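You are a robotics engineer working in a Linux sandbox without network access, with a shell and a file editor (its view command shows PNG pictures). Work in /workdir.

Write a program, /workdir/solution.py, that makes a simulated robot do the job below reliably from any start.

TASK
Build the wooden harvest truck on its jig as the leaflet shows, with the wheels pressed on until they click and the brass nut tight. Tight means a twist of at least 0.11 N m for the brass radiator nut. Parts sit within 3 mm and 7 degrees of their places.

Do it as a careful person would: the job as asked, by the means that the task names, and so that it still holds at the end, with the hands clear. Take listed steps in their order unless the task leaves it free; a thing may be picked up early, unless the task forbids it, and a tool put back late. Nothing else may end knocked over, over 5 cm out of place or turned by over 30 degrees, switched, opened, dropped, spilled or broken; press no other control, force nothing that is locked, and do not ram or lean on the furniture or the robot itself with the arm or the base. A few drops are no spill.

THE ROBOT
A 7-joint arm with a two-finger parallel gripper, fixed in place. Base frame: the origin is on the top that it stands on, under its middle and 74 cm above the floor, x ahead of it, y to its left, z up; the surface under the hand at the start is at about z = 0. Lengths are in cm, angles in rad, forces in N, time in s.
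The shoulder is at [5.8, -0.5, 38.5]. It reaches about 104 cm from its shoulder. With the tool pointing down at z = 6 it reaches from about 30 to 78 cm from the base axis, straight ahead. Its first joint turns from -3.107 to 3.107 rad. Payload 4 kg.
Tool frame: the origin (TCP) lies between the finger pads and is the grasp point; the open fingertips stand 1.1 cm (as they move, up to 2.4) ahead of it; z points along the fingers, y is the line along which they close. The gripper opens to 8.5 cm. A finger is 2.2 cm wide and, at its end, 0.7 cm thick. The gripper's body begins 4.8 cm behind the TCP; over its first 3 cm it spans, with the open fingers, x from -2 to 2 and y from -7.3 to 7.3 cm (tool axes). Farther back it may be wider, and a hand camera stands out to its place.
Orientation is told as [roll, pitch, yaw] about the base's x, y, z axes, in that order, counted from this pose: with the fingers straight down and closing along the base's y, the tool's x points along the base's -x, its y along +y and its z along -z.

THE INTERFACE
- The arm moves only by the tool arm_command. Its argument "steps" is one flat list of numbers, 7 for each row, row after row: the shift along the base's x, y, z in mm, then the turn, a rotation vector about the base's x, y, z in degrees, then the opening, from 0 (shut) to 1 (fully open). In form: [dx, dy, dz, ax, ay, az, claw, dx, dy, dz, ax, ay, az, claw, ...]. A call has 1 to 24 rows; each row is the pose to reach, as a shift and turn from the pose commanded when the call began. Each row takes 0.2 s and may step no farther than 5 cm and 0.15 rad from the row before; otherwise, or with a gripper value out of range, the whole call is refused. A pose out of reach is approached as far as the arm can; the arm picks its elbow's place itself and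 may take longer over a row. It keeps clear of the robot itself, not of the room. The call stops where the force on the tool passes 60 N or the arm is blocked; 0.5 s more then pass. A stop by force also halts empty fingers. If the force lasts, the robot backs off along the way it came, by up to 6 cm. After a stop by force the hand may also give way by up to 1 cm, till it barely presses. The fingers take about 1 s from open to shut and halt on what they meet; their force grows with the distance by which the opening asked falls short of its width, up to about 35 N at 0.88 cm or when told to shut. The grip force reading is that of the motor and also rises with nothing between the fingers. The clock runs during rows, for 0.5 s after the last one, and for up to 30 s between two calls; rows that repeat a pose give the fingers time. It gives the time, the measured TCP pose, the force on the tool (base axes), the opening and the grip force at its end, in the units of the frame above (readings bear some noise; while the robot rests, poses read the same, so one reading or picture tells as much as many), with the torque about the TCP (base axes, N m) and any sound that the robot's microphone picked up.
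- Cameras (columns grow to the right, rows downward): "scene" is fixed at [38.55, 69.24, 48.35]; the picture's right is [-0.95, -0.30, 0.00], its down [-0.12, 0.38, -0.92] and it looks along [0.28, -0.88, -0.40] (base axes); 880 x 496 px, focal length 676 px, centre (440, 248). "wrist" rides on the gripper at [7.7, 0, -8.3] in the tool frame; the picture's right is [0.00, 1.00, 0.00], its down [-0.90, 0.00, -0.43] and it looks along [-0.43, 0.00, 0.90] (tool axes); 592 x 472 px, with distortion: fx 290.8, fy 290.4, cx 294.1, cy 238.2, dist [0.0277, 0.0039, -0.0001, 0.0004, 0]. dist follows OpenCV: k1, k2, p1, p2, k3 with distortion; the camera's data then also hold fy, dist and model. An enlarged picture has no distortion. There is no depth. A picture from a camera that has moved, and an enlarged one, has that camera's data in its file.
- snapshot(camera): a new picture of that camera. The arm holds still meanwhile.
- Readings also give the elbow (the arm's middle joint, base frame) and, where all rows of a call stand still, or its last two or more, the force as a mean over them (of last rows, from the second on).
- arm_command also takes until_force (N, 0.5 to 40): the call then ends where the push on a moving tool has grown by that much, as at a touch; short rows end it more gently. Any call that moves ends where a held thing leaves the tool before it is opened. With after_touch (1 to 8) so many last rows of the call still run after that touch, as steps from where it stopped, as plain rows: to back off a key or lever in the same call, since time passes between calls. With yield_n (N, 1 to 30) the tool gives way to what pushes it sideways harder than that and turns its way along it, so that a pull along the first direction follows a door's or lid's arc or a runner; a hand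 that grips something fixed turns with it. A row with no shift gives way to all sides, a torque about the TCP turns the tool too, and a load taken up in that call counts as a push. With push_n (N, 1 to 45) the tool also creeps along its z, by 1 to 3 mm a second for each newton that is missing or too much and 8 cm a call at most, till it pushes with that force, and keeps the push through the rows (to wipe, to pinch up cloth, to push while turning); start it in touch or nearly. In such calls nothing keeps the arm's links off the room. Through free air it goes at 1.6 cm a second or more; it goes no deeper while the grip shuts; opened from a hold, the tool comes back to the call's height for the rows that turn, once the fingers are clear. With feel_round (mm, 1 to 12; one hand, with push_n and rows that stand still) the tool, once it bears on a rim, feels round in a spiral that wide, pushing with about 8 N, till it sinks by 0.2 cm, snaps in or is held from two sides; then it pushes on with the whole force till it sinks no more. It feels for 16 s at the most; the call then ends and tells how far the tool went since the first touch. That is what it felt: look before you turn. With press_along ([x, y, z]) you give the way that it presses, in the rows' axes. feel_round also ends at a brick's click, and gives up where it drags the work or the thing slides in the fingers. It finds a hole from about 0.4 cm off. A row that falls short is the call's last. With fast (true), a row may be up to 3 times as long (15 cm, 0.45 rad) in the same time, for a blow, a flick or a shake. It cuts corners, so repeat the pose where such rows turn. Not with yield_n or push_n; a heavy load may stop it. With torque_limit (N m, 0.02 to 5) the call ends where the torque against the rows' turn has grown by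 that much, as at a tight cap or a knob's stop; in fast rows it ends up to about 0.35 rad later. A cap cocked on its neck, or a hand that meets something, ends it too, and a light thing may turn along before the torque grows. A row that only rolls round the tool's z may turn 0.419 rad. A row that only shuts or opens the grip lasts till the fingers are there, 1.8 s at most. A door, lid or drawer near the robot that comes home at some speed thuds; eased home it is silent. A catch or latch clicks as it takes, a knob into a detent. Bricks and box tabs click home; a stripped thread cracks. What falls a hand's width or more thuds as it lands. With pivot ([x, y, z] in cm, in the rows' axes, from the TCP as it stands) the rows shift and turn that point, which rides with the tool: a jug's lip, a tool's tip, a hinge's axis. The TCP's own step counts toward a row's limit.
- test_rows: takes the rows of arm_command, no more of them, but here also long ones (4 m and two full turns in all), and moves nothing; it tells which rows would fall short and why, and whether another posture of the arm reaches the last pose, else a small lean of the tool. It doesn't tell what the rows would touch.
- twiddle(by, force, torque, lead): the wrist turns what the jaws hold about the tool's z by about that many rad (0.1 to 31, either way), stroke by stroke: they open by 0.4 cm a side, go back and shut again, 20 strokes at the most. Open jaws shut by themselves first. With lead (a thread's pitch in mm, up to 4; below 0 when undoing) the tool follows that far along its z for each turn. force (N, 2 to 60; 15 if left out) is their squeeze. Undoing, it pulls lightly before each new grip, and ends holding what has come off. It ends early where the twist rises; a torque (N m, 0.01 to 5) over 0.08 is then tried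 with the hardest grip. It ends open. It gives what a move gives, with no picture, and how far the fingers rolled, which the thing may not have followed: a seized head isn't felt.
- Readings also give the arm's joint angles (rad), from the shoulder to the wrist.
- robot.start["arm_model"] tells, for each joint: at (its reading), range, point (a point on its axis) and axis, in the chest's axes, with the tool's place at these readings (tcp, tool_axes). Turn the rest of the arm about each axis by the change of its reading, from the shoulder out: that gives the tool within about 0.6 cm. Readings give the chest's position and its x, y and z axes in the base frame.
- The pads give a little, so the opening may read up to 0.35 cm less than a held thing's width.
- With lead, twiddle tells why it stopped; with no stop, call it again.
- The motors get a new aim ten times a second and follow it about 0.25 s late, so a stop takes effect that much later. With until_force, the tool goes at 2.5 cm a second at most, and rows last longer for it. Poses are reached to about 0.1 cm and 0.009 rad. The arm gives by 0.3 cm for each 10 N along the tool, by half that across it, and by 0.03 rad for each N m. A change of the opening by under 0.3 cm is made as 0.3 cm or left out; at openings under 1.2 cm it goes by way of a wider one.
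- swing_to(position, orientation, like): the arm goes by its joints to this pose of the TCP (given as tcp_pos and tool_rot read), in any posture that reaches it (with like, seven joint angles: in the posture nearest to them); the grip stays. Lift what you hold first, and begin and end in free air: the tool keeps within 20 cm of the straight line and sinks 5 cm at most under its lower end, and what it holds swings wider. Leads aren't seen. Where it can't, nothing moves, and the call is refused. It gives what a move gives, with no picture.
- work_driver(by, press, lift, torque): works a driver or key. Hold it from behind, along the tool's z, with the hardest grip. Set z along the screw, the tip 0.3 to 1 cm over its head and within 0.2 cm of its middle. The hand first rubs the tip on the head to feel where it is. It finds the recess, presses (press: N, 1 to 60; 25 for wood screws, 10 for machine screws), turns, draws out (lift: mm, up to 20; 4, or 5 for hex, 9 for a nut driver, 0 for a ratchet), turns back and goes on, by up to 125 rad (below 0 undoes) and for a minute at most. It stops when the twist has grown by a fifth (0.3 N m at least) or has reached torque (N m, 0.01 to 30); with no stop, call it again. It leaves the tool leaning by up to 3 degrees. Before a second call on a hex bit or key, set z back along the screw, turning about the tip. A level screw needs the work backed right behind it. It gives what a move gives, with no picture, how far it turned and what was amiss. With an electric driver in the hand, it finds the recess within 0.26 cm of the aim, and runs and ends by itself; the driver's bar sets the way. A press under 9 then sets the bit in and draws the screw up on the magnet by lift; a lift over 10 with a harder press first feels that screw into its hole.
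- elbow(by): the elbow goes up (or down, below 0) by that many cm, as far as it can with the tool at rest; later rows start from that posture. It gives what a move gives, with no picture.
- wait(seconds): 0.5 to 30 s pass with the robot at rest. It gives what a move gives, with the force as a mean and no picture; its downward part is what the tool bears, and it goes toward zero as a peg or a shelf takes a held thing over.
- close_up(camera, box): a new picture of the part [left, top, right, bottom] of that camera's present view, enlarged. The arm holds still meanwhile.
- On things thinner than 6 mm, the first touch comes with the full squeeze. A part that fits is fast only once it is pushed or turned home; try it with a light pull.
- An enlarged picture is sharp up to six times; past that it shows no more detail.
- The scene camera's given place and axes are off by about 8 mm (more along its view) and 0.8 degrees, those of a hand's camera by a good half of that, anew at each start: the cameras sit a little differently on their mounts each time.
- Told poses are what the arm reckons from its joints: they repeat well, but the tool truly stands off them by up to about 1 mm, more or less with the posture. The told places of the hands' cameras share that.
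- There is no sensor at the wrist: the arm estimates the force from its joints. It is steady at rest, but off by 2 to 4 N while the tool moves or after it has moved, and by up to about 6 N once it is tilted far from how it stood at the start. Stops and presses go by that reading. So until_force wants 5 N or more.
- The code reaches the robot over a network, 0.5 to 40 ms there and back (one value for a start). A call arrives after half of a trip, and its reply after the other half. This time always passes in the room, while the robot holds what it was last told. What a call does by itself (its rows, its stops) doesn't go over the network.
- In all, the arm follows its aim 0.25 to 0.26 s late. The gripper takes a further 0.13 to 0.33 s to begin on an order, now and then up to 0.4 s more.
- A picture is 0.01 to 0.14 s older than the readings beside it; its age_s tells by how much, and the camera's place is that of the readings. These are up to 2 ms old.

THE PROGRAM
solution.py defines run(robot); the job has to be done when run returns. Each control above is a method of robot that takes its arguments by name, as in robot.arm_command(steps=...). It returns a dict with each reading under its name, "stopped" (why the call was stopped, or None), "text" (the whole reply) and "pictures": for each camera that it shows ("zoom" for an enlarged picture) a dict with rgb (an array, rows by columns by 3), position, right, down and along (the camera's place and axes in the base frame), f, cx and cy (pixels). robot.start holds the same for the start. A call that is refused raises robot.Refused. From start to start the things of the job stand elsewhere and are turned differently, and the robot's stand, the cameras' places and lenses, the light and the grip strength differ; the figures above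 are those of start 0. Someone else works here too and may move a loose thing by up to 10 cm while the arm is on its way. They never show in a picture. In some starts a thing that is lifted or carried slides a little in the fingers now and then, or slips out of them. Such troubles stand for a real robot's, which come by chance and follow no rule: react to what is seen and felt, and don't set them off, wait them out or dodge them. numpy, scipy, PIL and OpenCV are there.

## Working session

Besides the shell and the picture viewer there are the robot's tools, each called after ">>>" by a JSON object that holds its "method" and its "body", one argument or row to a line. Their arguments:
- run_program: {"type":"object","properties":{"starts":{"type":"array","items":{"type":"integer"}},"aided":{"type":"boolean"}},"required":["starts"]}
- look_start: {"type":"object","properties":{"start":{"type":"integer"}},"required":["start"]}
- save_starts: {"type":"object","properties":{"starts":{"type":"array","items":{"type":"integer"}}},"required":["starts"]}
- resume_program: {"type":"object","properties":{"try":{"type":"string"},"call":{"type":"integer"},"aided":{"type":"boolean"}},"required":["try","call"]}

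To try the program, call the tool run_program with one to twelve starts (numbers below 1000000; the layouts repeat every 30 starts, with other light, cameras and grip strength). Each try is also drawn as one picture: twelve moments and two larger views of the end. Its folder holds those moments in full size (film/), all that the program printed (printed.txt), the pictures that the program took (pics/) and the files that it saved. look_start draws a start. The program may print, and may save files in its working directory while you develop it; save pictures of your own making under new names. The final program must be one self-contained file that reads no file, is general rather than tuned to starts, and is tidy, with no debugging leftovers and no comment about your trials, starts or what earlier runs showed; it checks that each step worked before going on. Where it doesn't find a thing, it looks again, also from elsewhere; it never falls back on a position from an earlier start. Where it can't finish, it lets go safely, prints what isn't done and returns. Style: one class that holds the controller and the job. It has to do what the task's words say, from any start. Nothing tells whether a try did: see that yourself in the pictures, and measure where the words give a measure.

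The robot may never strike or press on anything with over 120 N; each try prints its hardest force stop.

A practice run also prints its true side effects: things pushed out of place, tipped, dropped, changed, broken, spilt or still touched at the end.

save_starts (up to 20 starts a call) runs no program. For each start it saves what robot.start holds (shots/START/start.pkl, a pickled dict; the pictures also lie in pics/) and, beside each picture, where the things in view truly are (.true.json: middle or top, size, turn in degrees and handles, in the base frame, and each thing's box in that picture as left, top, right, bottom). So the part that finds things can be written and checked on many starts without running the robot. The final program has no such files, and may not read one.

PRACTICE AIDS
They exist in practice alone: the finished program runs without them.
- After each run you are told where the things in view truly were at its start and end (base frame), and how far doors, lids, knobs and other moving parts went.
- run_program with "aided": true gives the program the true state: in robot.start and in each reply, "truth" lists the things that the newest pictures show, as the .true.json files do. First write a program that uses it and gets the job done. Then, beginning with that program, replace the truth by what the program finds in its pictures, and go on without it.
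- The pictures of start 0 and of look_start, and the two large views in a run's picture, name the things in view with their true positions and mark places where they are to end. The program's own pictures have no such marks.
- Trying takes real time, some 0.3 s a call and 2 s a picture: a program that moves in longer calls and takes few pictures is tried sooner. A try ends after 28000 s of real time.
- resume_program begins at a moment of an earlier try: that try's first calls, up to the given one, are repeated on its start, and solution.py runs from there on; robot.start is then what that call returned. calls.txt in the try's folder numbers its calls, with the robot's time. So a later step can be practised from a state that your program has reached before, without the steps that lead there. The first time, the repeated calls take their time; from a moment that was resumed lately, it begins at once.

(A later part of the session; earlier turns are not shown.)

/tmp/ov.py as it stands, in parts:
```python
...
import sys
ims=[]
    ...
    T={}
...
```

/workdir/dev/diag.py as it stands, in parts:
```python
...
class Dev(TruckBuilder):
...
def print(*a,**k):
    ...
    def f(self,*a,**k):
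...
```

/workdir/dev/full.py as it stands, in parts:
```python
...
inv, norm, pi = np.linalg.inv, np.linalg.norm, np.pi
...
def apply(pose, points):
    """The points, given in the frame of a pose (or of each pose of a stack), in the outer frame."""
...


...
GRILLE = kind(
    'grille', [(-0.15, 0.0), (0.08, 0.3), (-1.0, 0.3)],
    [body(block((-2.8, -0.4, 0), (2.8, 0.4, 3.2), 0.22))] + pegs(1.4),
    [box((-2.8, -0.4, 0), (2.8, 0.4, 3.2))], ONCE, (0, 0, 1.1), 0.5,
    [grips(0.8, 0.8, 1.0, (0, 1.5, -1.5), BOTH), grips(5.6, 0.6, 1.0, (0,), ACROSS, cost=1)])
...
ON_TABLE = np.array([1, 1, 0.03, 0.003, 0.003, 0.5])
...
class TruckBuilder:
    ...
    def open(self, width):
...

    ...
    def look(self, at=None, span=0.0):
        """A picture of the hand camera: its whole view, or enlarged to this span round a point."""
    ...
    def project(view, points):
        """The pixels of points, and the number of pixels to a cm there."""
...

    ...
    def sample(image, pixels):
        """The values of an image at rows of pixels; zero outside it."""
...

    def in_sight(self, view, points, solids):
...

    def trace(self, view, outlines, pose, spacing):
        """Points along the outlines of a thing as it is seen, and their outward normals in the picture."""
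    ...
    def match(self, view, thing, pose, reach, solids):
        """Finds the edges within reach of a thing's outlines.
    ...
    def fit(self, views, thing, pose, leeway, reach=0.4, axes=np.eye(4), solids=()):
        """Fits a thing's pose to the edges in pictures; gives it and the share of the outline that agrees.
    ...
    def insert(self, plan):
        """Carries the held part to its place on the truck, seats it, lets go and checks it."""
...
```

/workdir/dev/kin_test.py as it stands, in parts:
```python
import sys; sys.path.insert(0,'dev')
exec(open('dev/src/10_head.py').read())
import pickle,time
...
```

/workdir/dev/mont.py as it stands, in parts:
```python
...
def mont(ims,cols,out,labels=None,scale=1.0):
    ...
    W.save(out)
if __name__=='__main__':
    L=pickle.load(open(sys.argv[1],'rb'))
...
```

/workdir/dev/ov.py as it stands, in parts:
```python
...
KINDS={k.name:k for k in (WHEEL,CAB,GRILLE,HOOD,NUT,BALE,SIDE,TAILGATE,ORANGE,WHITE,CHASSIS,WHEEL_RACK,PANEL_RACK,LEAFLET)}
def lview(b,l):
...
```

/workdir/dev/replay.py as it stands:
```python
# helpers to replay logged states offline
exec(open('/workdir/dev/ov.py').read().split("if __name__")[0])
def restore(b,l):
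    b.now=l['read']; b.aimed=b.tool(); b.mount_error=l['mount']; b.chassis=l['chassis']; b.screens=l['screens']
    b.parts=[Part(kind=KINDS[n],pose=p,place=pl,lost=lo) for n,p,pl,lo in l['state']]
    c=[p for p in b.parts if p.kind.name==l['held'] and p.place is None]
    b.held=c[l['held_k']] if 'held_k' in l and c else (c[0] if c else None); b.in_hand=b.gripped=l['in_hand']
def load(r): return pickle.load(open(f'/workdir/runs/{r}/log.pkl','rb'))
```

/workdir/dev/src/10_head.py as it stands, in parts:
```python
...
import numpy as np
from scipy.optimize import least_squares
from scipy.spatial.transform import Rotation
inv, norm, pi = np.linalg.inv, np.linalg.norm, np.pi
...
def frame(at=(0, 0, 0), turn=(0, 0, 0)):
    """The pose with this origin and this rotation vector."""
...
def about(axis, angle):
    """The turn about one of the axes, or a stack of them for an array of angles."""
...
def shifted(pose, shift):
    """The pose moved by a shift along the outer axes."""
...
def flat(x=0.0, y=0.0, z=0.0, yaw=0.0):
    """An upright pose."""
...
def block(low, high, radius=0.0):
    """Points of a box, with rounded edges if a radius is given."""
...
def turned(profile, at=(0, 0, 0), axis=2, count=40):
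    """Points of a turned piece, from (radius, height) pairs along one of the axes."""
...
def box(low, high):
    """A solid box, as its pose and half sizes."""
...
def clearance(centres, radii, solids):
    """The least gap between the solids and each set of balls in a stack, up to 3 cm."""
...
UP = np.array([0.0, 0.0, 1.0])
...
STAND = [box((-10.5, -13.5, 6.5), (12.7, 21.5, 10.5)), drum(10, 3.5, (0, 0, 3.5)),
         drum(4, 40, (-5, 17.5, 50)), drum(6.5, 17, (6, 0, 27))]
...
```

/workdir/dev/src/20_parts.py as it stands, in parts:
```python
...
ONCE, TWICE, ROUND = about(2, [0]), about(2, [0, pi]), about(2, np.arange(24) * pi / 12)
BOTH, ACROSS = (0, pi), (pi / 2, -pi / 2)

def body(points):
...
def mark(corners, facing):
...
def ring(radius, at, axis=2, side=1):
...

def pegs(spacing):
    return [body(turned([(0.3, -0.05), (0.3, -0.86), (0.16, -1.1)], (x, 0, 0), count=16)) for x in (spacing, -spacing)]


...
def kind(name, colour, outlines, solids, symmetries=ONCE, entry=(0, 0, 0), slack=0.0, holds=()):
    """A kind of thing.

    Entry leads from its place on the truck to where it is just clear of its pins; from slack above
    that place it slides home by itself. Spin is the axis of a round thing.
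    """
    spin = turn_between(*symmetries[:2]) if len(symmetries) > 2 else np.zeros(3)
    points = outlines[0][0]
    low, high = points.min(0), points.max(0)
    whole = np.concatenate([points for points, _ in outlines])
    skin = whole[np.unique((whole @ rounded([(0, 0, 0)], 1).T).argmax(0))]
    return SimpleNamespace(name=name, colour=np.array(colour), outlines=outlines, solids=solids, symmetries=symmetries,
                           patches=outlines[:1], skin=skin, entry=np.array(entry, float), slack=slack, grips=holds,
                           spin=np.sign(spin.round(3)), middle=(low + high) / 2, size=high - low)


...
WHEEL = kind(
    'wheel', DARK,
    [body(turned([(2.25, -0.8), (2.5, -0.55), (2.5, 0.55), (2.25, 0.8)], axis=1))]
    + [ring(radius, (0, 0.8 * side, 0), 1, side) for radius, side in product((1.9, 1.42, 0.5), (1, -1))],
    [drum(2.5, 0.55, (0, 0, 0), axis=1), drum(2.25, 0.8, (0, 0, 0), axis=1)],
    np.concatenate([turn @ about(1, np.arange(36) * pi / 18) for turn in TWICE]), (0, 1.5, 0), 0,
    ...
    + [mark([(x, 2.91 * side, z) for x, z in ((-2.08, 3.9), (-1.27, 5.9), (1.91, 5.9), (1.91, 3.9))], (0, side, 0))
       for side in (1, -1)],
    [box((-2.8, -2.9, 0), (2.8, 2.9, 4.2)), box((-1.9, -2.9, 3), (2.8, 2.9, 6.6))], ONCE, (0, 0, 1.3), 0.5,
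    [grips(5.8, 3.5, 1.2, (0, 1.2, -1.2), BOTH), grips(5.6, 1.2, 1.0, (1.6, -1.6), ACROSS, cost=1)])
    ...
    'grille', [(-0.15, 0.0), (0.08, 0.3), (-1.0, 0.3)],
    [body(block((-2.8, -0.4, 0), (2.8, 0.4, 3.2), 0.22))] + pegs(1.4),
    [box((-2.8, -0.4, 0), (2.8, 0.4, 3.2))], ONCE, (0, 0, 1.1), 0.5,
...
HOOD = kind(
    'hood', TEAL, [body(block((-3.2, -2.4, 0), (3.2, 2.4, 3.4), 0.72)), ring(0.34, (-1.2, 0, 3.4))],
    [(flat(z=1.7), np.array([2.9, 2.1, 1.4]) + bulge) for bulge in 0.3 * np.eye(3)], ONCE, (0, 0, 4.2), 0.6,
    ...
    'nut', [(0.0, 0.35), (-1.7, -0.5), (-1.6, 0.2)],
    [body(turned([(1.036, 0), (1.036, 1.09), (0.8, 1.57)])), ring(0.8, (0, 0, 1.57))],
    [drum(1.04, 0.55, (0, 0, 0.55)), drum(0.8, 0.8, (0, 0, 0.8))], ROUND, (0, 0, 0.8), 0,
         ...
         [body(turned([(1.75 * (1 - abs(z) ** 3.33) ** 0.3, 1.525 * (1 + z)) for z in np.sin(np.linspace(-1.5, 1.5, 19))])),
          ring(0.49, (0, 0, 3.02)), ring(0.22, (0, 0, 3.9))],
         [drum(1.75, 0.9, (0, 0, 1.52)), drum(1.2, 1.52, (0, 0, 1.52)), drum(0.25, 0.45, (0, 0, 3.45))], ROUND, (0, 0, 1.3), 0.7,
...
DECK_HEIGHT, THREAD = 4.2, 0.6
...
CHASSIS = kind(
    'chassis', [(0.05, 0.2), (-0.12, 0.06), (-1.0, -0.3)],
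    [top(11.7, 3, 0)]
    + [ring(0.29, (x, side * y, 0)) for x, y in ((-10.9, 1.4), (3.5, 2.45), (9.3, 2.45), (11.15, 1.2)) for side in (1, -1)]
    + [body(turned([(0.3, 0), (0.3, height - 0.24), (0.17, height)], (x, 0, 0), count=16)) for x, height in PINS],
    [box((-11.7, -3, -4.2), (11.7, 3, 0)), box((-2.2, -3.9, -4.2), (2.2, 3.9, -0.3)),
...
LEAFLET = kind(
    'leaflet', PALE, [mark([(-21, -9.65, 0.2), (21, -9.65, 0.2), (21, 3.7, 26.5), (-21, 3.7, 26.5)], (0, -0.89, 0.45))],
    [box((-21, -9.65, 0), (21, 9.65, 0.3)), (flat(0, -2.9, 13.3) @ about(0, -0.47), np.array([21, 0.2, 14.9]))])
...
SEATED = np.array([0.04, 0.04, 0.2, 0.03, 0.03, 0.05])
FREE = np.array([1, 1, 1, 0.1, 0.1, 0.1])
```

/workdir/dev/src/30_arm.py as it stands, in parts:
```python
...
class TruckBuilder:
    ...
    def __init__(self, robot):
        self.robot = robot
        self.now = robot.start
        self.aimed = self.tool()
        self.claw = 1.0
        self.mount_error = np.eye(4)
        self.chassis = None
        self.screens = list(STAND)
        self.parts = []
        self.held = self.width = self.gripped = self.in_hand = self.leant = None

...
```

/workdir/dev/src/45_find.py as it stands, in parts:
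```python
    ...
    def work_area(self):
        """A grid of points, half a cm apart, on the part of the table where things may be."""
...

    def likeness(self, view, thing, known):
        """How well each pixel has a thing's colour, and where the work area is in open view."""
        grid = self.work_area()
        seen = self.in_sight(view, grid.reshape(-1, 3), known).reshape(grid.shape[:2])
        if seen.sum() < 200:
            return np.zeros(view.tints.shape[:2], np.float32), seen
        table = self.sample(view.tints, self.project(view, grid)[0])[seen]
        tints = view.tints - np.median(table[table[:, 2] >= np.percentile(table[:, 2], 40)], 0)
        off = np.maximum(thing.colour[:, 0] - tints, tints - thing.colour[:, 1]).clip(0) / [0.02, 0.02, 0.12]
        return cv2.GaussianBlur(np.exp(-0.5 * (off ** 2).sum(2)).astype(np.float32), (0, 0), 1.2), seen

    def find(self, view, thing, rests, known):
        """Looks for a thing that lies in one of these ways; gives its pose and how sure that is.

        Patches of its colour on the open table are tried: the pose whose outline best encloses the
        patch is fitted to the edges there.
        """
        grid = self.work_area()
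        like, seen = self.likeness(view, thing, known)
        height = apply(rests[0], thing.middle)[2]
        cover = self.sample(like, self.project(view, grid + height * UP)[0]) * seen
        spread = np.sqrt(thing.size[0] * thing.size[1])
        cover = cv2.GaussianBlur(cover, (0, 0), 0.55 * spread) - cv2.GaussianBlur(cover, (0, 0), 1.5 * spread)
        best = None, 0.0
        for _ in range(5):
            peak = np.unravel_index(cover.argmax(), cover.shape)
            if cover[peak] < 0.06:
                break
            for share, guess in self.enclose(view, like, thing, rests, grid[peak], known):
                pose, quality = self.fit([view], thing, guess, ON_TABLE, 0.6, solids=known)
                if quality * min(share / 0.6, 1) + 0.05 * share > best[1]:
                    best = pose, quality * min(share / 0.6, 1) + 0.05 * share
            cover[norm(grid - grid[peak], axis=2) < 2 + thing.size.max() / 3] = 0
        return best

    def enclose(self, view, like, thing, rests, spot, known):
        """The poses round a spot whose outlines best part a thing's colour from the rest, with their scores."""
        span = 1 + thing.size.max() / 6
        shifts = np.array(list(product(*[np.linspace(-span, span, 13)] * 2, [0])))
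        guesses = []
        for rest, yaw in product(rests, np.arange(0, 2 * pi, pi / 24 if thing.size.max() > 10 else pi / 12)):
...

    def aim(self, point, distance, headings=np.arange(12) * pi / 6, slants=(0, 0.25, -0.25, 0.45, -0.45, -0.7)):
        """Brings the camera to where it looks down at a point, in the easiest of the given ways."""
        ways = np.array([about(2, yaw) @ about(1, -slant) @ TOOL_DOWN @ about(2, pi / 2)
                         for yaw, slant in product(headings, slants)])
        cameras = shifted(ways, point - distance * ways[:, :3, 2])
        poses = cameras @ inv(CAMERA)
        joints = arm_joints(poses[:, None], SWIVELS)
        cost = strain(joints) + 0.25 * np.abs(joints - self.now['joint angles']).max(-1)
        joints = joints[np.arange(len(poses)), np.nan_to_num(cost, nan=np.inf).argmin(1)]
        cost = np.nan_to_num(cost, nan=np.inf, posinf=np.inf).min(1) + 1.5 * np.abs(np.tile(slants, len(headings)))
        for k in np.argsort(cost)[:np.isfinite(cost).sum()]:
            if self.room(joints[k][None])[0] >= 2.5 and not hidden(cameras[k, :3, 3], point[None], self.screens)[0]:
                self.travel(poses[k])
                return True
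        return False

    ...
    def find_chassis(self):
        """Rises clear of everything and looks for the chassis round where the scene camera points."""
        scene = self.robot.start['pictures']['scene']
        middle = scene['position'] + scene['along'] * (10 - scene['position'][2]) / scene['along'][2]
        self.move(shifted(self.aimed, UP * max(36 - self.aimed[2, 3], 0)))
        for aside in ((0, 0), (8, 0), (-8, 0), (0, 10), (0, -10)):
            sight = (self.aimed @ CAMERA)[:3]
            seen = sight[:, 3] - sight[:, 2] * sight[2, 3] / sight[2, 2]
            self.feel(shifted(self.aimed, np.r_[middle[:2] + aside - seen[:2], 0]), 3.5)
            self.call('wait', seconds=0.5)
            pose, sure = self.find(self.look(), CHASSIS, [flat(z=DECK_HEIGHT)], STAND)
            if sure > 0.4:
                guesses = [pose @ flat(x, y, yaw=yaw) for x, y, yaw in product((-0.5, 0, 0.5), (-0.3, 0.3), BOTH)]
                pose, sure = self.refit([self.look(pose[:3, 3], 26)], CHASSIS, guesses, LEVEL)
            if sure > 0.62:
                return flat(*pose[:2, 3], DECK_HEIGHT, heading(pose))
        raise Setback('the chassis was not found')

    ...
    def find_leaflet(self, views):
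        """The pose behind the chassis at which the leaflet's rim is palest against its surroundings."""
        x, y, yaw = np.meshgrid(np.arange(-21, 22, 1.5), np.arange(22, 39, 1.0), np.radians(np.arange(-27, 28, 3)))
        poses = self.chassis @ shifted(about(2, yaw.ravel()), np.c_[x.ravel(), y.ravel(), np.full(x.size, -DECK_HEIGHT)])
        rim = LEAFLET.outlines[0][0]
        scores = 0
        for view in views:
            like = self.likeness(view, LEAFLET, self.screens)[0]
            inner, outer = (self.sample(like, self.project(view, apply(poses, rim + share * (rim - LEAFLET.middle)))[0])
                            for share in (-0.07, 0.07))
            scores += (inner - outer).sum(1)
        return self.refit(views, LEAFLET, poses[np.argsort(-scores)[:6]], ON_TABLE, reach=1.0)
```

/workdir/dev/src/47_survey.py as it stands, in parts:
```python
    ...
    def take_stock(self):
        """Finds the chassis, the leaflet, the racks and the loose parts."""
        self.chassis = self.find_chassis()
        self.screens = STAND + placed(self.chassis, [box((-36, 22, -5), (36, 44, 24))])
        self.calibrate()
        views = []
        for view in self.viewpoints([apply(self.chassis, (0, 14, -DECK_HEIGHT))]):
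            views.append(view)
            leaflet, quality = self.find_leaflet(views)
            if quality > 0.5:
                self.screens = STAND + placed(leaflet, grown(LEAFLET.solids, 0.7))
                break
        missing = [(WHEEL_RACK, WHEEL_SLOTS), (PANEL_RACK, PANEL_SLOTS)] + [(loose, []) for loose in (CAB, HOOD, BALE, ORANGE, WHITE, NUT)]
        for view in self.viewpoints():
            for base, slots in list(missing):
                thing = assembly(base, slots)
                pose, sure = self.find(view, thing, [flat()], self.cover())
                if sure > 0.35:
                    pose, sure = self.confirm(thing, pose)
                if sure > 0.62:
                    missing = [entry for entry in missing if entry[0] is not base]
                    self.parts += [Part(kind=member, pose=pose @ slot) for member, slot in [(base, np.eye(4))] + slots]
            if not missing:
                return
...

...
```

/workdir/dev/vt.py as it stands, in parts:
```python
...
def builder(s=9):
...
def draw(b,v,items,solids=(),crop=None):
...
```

View /tmp/m.png

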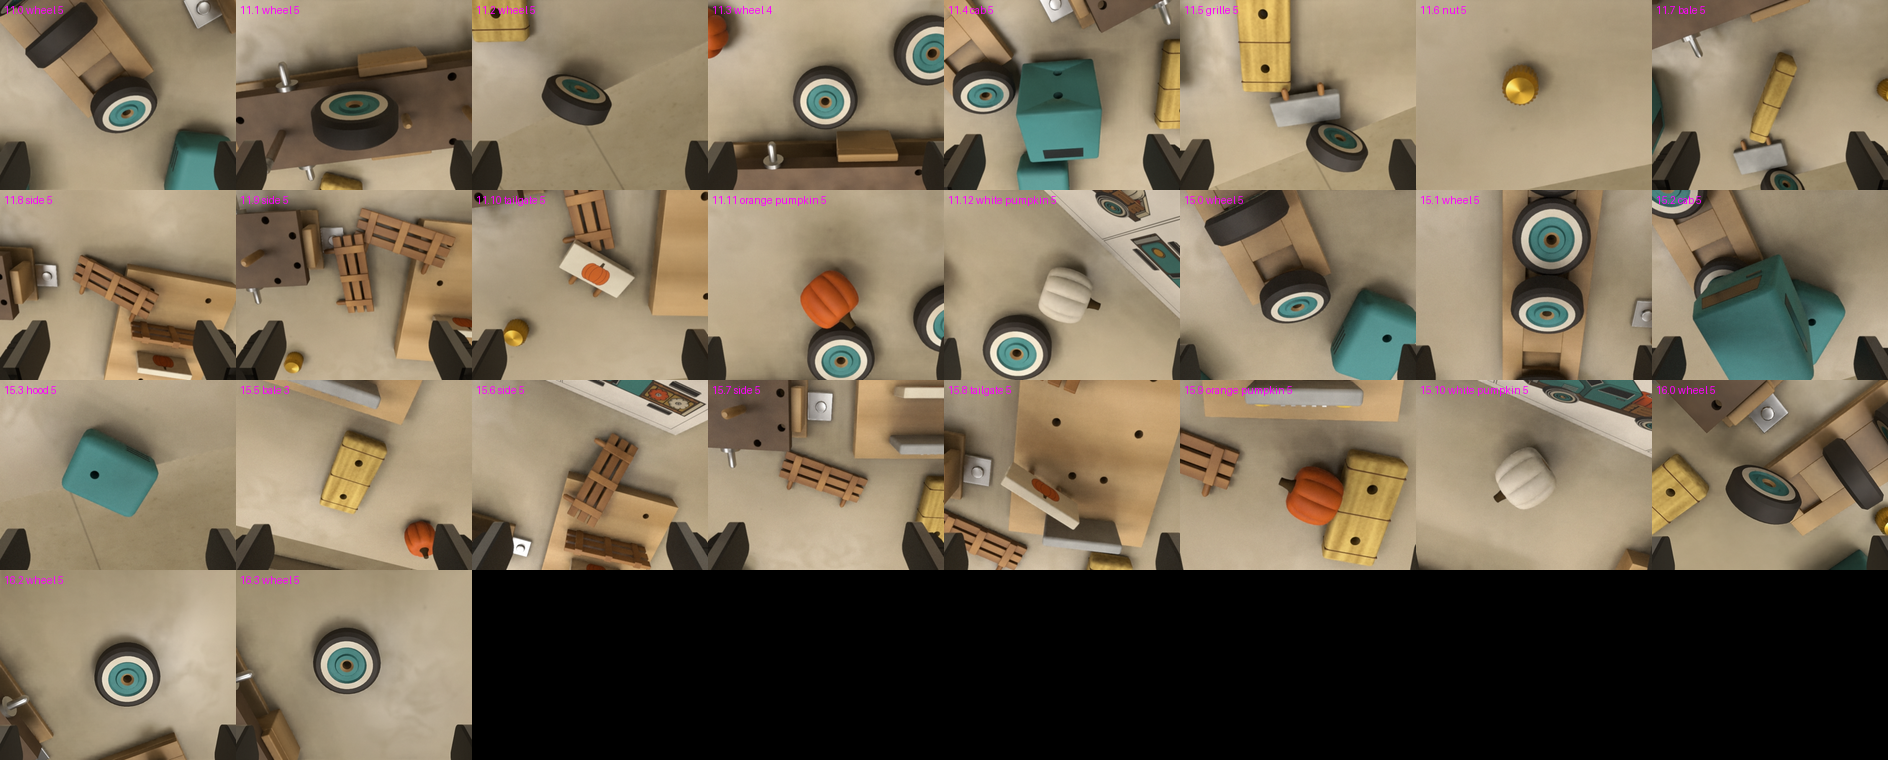

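```bash
cd /workdir; cat > /tmp/t.py <<'EOF'
exec(open('/workdir/dev/replay.py').read())
import glob
best=[]
for r in ['018_start11','018_start15','018_start16','018_start7','016_start4','016_start12']:
    L=load(r); b=builder()
    for i,l in enumerate(L):
        g=[p for n,p,pl,lo in l['state'] if n=='grille']
        if not g or l['held']=='grille': continue
        P=g[0]; pic=l['pic']; eye=np.array(pic['position']); c=apply(P,GRILLE.middle); d=eye-c; loc=P[:3,:3].T@d/norm(d)
        z=-d@pic['along']; u=np.array([-d@pic['right'],-d@pic['down']])/z*pic['f']+[pic['cx'],pic['cy']]
        if z>0 and 60<u[0]<530 and 50<u[1]<420: best.append((loc[1]*pic['f']/z,r,i,u,pic['f']/z))
    del L
best.sort(key=lambda x:x[0]); ims=[];names=[]
for s,r,i,u,sc in best[:2]+best[-4:]:
    L=load(r); b=builder(); restore(b,L[i]); v=lview(b,L[i]); P=[p.pose for p in b.parts if p.kind is GRILLE][0]
    P,q=b.fit([v],GRILLE,P,ON_TABLE)
    # rectify the visible face
    y=0.4*np.sign(s); xs,zs=np.meshgrid(np.arange(-3.5,3.5,0.0125),np.arange(4.0,-1.5,-0.0125))
    im=b.sample(v.rgb,b.project(v,apply(P,np.stack([xs,y+0*xs,zs],-1)))[0])
    for x in range(-3,4): cv2.line(im,(int((x+3.5)*80),0),(int((x+3.5)*80),440),(255,0,255),1)
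    for z in range(-1,4): cv2.line(im,(0,int((4-z)*80)),(560,int((4-z)*80)),(255,0,255),1)
    ims.append(im); names.append(f'{r} {i} side {s:.0f} q{q:.2f}')
mont(ims,3,'/tmp/m.png',names,0.8)
EOF
python /tmp/t.py
```

```text
(no output)
```

View /tmp/m.png

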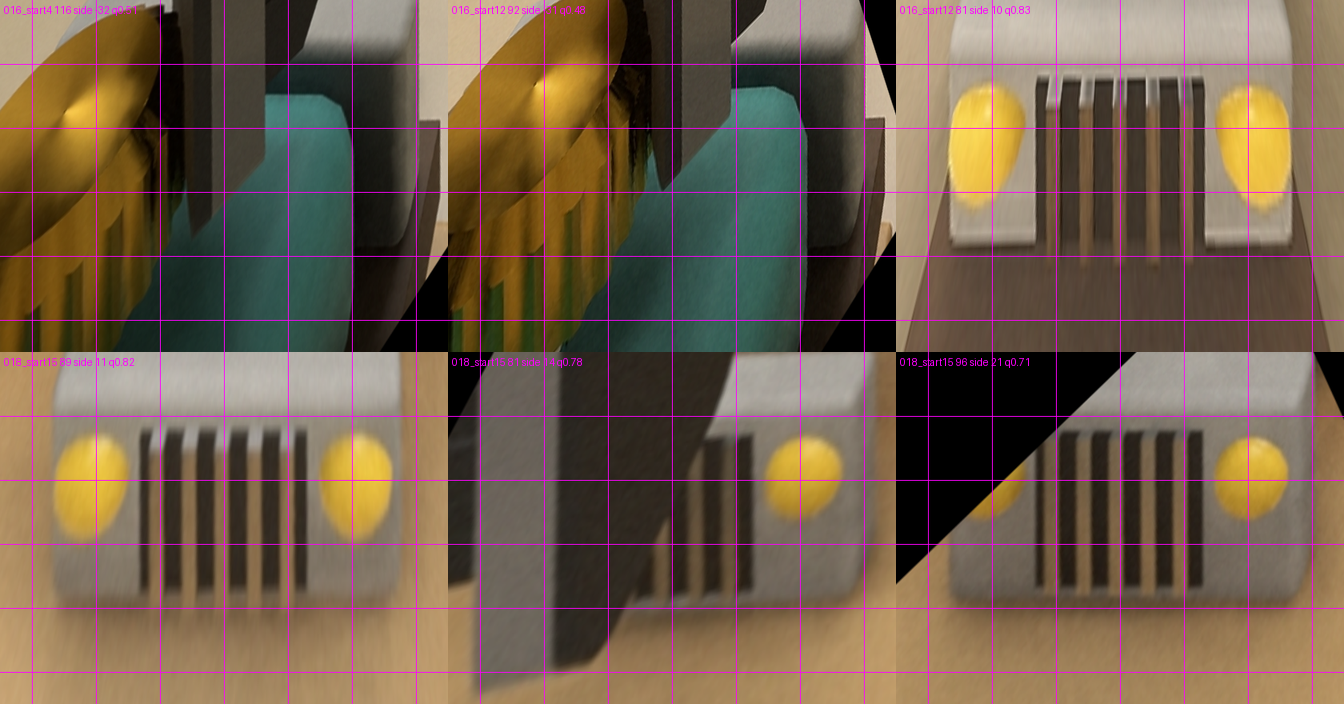

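```bash
cd /workdir/dev/src && python - <<'EOF'
def sub(fn, a, b):
    s=open(fn).read()
    assert s.count(a)==1, (fn,a,s.count(a))
    open(fn,'w').write(s.replace(a,b))
sub('20_parts.py', "    [body(block((-2.8, -0.4, 0), (2.8, 0.4, 3.2), 0.22))] + pegs(1.4),",
"""    [body(block((-2.8, -0.4, 0), (2.8, 0.4, 3.2), 0.22)),
     mark([(x, 0.43, z) for x, z in ((-1.3, 0.35), (1.3, 0.35), (1.3, 2.77), (-1.3, 2.77))], (0, 1, 0))] + pegs(1.4)
    + [body(turned([(0.57, 0.4), (0.5, 0.52), (0.3, 0.63)], (x, 0, 2.1), axis=1)) for x in (2.05, -2.05)],""")
sub('20_parts.py', "       for side in (1, -1)],\n    [box((-2.8, -2.9", "       for side in (1, -1)] + holes(1.2, -1.2),\n    [box((-2.8, -2.9")
sub('20_parts.py', "ring(0.34, (-1.2, 0, 3.4))],", "ring(0.34, (-1.2, 0, 3.4))] + holes(-1.2, 1.6),")
sub('20_parts.py', "ring(0.8, (0, 0, 1.57))],", "ring(0.8, (0, 0, 1.57))] + holes(0),")
sub('20_parts.py', "          ring(0.49, (0, 0, 3.02)), ring(0.22, (0, 0, 3.9))],", "          body(turned([(0.49, 3.02), (0.22, 3.9)])), ring(0.22, (0, 0, 3.9))] + holes(0),")
sub('20_parts.py', "def pegs(spacing):", "def holes(*places):\n    return [ring(0.34, (x, 0, 0), side=-1) for x in places]\n\n\ndef pegs(spacing):")
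sub('20_parts.py', "FREE = np.array([1, 1, 1, 0.1, 0.1, 0.1])", "FREE = np.array([1, 1, 1, 0.4, 0.4, 0.4])")
sub('20_parts.py', "BOTH, ACROSS =", "CUBE = np.array([frame(turn=turn) for turn in Rotation.create_group('O').as_rotvec()])\nBOTH, ACROSS =")
sub('20_parts.py', "    return SimpleNamespace(name=name,", """    rests = []
    for turn in (np.eye(4), *about(0, [pi / 2, -pi / 2]), *about(1, [pi / 2, -pi / 2]), about(0, pi)):
        if all((symmetries[:, :3, :3] @ turn[2, :3] @ rest[2, :3]).max() < 0.9 for rest in rests):
            rests.append(shifted(turn, -apply(turn, skin).min(0) * UP - apply(turn, (low + high) / 2) * [1, 1, 0]))
    return SimpleNamespace(rests=rests, name=name,""")
s=open('45_find.py').read()
a=s.index('    def likeness('); b=s.index('    def aim(')
s=s[:a]+'''    def likeness(self, view, thing, known):
        """How well each pixel has a thing's colour, which is taken against that of the table."""
        grid = self.work_area()
        seen = self.in_sight(view, grid.reshape(-1, 3), known).reshape(grid.shape[:2])
        if seen.sum() > 200:
            table = self.sample(view.tints, self.project(view, grid)[0])[seen]
            self.table_tint = np.median(table[table[:, 2] >= np.percentile(table[:, 2], 40)], 0)
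        tints = view.tints - self.table_tint
        off = np.maximum(thing.colour[:, 0] - tints, tints - thing.colour[:, 1]).clip(0) / [0.02, 0.02, 0.12]
        return cv2.GaussianBlur(np.exp(-0.5 * (off ** 2).sum(2)).astype(np.float32), (0, 0), 1.2)

    def patches(self, view, like, thing, height, known):
        """Spots on the open table with a patch of a thing's colour and size, the plainest first."""
        grid = self.work_area()
        seen = self.in_sight(view, grid.reshape(-1, 3), known).reshape(grid.shape[:2])
        cover = self.sample(like, self.project(view, grid + height * UP)[0]) * seen
        spread = np.sqrt(np.prod(np.sort(thing.size)[1:]))
        cover = cv2.GaussianBlur(cover, (0, 0), 0.55 * spread) - cv2.GaussianBlur(cover, (0, 0), 1.5 * spread)
        for _ in range(5):
            peak = np.unravel_index(cover.argmax(), cover.shape)
            if cover[peak] > 0.06:
                yield grid[peak]
            cover[norm(grid - grid[peak], axis=2) < 2 + thing.size.max() / 3] = 0

    def enclose(self, views, likes, thing, poses, shifts, known):
        """Shifts each pose to where its outline best parts a thing's colour from the rest; the best come first."""
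        guesses = []
        for pose in poses:
            scores, share = np.zeros(len(shifts)), 0.0
            for view, like in zip(views, likes):
                scale = self.project(view, pose[:3, 3])[1][0]
                points, normals = self.trace(view, thing.patches, pose, scale * thing.size.max() / 14)
                seen = self.in_sight(view, points, known)
                if seen.any():
                    pixels = self.project(view, points[seen] + shifts[:, None])[0]
                    scores += sum(side * self.sample(like, pixels - side * depth * scale * normals[seen]).sum(1)
                                  for side in (1, -1) for depth in (0.25, min(0.25 + thing.size[:2].min() / 8, 0.7))) / 2 / len(seen)
                    share += seen.mean()
            guesses.append((scores.max() / max(share, 0.6 * len(views)), shifted(pose, shifts[scores.argmax()])))
        return sorted(guesses, key=lambda guess: -guess[0])

    def find(self, view, thing, rest, known):
        """Looks for a thing that stands on the table in a known way; gives its pose and how sure that is."""
        like, best = self.likeness(view, thing, known), (None, 0.0)
        span = np.linspace(-1, 1, 13) * (1 + thing.size.max() / 6)
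        turns = about(2, np.arange(0, 2 * pi, pi / 24 if thing.size.max() > 10 else pi / 12)) @ rest
        for spot in self.patches(view, like, thing, apply(rest, thing.middle)[2], known):
            guesses = self.enclose([view], [like], thing, shifted(turns, spot), np.array(list(product(span, span, [0]))), known)
            for share, guess in guesses[:8]:
                if share > max(0.2, 0.75 * guesses[0][0]):
                    pose, quality = self.fit([view], thing, guess, ON_TABLE, 0.6, solids=known)
                    if quality * min(share / 0.6, 1) + 0.05 * share > best[1]:
                        best = pose, quality * min(share / 0.6, 1) + 0.05 * share
        return best

    def bulks(self, views, likes, thing, spot, known):
        """The middles of the largest volumes near a spot that have a thing's colour in every view of them."""
        cells = spot * [1, 1, 0] + np.moveaxis(np.mgrid[-8:8.1:0.4, -8:8.1:0.4, 0.2:11:0.4], 0, -1)
        points, fill, count = cells.reshape(-1, 3), 1.0, 0
        for view, like in zip(views, likes):
            seen = self.in_sight(view, points, known)
            values = self.sample(like, self.project(view, cells.reshape(len(cells), -1, 3))[0]).ravel()
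            fill, count = np.minimum(fill, np.where(seen, values, 1)), count + seen
        fill = (fill * (count >= 0.6 * len(views))).reshape(cells.shape[:3])
        bulk = gaussian_filter(fill, thing.size.max() / 4 / 0.4, mode='constant').ravel()
        for _ in range(2):
            near = norm(points - points[bulk.argmax()], axis=1) < 0.6 * thing.size.max()
            if bulk.max() > 0.01:
                yield np.average(points[near], 0, fill.ravel()[near] + 1e-9)
            bulk[near] = 0

    def posed(self, views, thing, spot, known):
        """Fits a thing that lies near a spot, in any way and on anything; gives its pose and how sure that is."""
        likes = [self.likeness(view, thing, known) for view in views]
        turns = [about(2, yaw) @ rest for rest in thing.rests for yaw in np.arange(24) * pi / 12]
        turns += [frame(turn=turn) for turn in Rotation.random(500, random_state=0).as_rotvec()]
        shifts = np.array(list(product(np.linspace(-1, 1, 5), repeat=3)))
        nudges = [np.eye(4)] + [about(axis, angle) for axis, angle in product(range(3), (-0.3, -0.12, 0.12, 0.3))]
        centred, found = flat(*-thing.middle), [(0.0, 0.0, None)]
        flips = [flip for flip in CUBE if np.abs(np.abs(flip[:3, :3]) @ thing.size - thing.size).max() < 0.2 * thing.size.max()]
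        for centre in self.bulks(views, likes, thing, spot, known):
            near = [solid for solid in known if clearance(centre[None, None], np.array([12.0]), [solid])[0] < 0]
            poses = [shifted(turn, centre - apply(turn, thing.middle)) for turn in turns]
            guesses = self.enclose(views, likes, thing, poses, shifts * thing.size.max() / 6, near)[:12]
            for _, pose in guesses:
                for scale in (0.7, 0.35):
                    pose = self.enclose(views, likes, thing, pose @ inv(centred) @ nudges @ centred, shifts * scale, near)[0][1]
                pose, quality = self.fit(views, thing, pose, FREE, 0.5, solids=near)
                found.append((self.evidence(views, likes, thing, pose, quality, near), quality, pose))
            pose = max(found, key=lambda entry: entry[0])[2]
            for flip in flips if pose is not None else ():
                flipped, quality = self.fit(views, thing, pose @ inv(centred) @ flip @ centred, FREE, 0.5, solids=near)
                found.append((self.evidence(views, likes, thing, flipped, quality, near), quality, flipped))
        self.found = found
        _, quality, pose = max(found, key=lambda entry: entry[0])
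        return pose, quality

    def evidence(self, views, likes, thing, pose, quality, known):
        """How much speaks for a fitted pose: edges found less those missed, the colour, and room for the thing."""
        length = sum(self.match(view, thing, pose, 0.06, known).count / self.project(view, pose[:3, 3])[1][0] for view in views)
        share = self.enclose(views, likes, thing, [pose], np.zeros((1, 3)), known)[0][0]
        points = apply(pose, np.r_[thing.skin, [thing.middle]])
        gap = min(points[:, 2].min(), clearance(points[None], np.zeros(len(points)), known)[0])
        return (quality - 0.3) * length * max(share, 0) / (1 + (gap / 0.6) ** 4)

'''+s[b:]
s=s.replace("self.find(self.look(), CHASSIS, [flat(z=DECK_HEIGHT)], STAND)","self.find(self.look(), CHASSIS, flat(z=DECK_HEIGHT), STAND)")
open('45_find.py','w').write(s)
sub('45_find.py',"self.likeness(view, LEAFLET, self.screens)[0]","self.likeness(view, LEAFLET, self.screens)")
s=open('47_survey.py').read().replace("[flat()]","flat()"); open('47_survey.py','w').write(s)
sub('10_head.py',"from scipy.optimize","from scipy.ndimage import gaussian_filter\nfrom scipy.optimize")
sub('30_arm.py',"        self.screens = list(STAND)\n","        self.table_tint = np.zeros(3)\n        self.screens = list(STAND)\n")
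EOF
cd /workdir; dev/build.sh dev/diag.py; cat > dev/posed_test.py <<'EOF'
exec(open('/workdir/dev/replay.py').read())
def cases(runs):
    for r in runs:
        L=load(r)
        for n,c in enumerate(pickle.load(open(f'/workdir/runs/{r}/cases.pkl','rb'))):
            if len(c['pics'])>2: yield f'{r[9:]}.{n}',c,[L[i] for i in c['pics']]
if __name__=='__main__':
    out=[]; only=sys.argv[3].split(',') if len(sys.argv)>3 else None
    for name,c,ls in cases(sys.argv[1].split(',')):
        if only and name not in only: continue
        b=builder(); restore(b,ls[0]); th=KINDS[c['kind']]; b.screens=b.screens[:6]; views=[lview(b,l) for l in ls]; t0=time.time()
        known=b.cover(); like=b.likeness(views[0],th,known); tc=np.array(c['truth']['centre'])
        P=[norm((s-tc)[:2]).round(1) for s in b.patches(views[0],like,th,1.0,known)]
        pose,q=b.posed(views[1:],th,c['spot'],known)
        ev=sorted([f[0] for f in b.found])[::-1]
        if pose is None: print(name,th.name,'NONE',P); continue
        print(name,th.name,'q %.2f'%q,'err',(apply(pose,th.middle)-tc).round(1),'tilt %.0f / %d'%(np.degrees(np.arccos(pose[2,1 if th is WHEEL else 2].clip(-1,1))),c['truth']['tilt']),'ev %.0f'%ev[0],'patches',*P,'%.0fs'%(time.time()-t0),flush=True)
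        out.append((f'{name} {th.name} {q:.2f}',draw(b,views[len(views)//2],[(th,pose)],known)))
    pickle.dump(out,open(sys.argv[2],'wb'))
EOF
cat > dev/posed_run.sh <<'EOF'
cd /workdir; export OMP_NUM_THREADS=1 OPENBLAS_NUM_THREADS=1
python dev/posed_test.py 018_start11 /tmp/pa.pkl $1 > /tmp/a.txt 2>&1 & python dev/posed_test.py 018_start15,018_start16 /tmp/pb.pkl $1 > /tmp/b.txt 2>&1; wait; cat /tmp/a.txt /tmp/b.txt
python -c "
import sys,pickle; sys.path.insert(0,'dev')
from mont import mont
o=pickle.load(open('/tmp/pa.pkl','rb'))+pickle.load(open('/tmp/pb.pkl','rb'))
n=7 if len(o)>12 else 4
mont([x[1][40:-40,80:-80] for x in o],n,'/tmp/m.png',[x[0] for x in o],0.62 if n==7 else 1.0)"
EOF
bash dev/posed_run.sh
```

```text
11.0 wheel q 1.00 err [-0.   0.   0.1] tilt 29 / 150 ev 14 patches 31.1 36.5 27.8 11.9 26.9 13s
11.1 wheel q 0.99 err [0.1 0.  0. ] tilt 90 / 90 ev 7 patches 17.7 30.8 18.4 15s
11.2 wheel q 1.00 err [0. 0. 0.] tilt 90 / 90 ev 10 patches 0.3 22.3 24.8 16.2 10s
11.3 wheel q 0.46 err [0.2 0.3 0.6] tilt 148 / 0 ev 1 patches 28.2 2.1 8.0 21.8 33.1 10s
11.4 cab q 0.88 err [-0.  0.  0.] tilt 113 / 113 ev 16 patches 1.1 11.5 5.2 20.4 3.1 23s
11.5 grille q 0.78 err [-0.1 -0.5 -0.2] tilt 114 / 114 ev 7 patches 0.9 18.1 19.2 23.2 5.4 10s
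11.6 nut q 0.97 err [ 0.  0. -0.] tilt 0 / 0 ev 6 patches 0.2 8s
11.7 bale q 0.99 err [-0.  0.  0.] tilt 90 / 90 ev 11 patches 0.5 11.7 4.2 11s
11.8 side q 0.76 err [0.2 0.6 0.1] tilt 87 / 86 ev 15 patches 1.0 22.7 12s
11.9 side q 0.73 err [0.5 0.  0.1] tilt 82 / 81 ev 12 patches 1.4 6.0 34.4 37.4 12s
11.10 tailgate q 0.79 err [0.4 0.4 0.2] tilt 80 / 76 ev 7 patches 29.7 7.0 42.0 42.1 20.2 8s
11.11 orange pumpkin q 0.87 err [-0.3  0.2 -0.2] tilt 64 / 64 ev 7 patches 0.6 29.3 13s
11.12 white pumpkin q 0.83 err [-0.5 -0.1  0.1] tilt 87 / 85 ev 4 patches 37.0 0.5 28.5 26.4 24.2 11s
15.0 wheel q 1.00 err [ 0.   0.  -0.1] tilt 35 / 145 ev 13 patches 31.2 33.0 35.0 28.9 29.8 12s
15.1 wheel q 0.91 err [ 6.2 -5.9 -1. ] tilt 140 / 24 ev 1 patches 22.9 24.0 24.6 26.6 21.3 9s
15.2 cab q 0.47 err [0.2 0.3 0. ] tilt 8 / 5 ev 4 patches 2.0 2.3 20.6 6.2 24s
15.3 hood q 1.00 err [-0.  0.  0.] tilt 1 / 0 ev 15 patches 29.1 1.6 27.4 31.3 41.8 11s
15.5 bale q 0.99 err [-0.1 -0.   0. ] tilt 0 / 0 ev 7 patches 0.1 4.8 4.7 5s
15.6 side q 0.83 err [0.5 0.3 0. ] tilt 85 / 85 ev 15 patches 1.7 12s
15.7 side q 0.79 err [-0.2  0.5 -0. ] tilt 90 / 90 ev 16 patches 21.4 0.8 4.3 13s
15.8 tailgate NONE [np.float64(30.8), np.float64(7.3), np.float64(5.9), np.float64(6.7), np.float64(46.0)]
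15.9 orange pumpkin q 0.85 err [ 0.4  0.2 -0. ] tilt 89 / 90 ev 6 patches 0.6 11s
15.10 white pumpkin q 0.79 err [-0.   0.4  0.1] tilt 88 / 85 ev 4 patches 0.5 22.4 28.4 26.7 18.8 11s
16.0 wheel q 1.00 err [-0. -0.  0.] tilt 90 / 90 ev 11 patches 1.1 10.7 19.0 23.0 16.3 13s
16.2 wheel q 1.00 err [-0.1 -0.   0. ] tilt 0 / 180 ev 18 patches 17.1 23.2 32.3 2.0 2.0 13s
16.3 wheel q 1.00 err [-0.1 -0.1  0. ] tilt 0 / 0 ev 18 patches 27.5 12.6 34.6 1.8 23.6 12s
```

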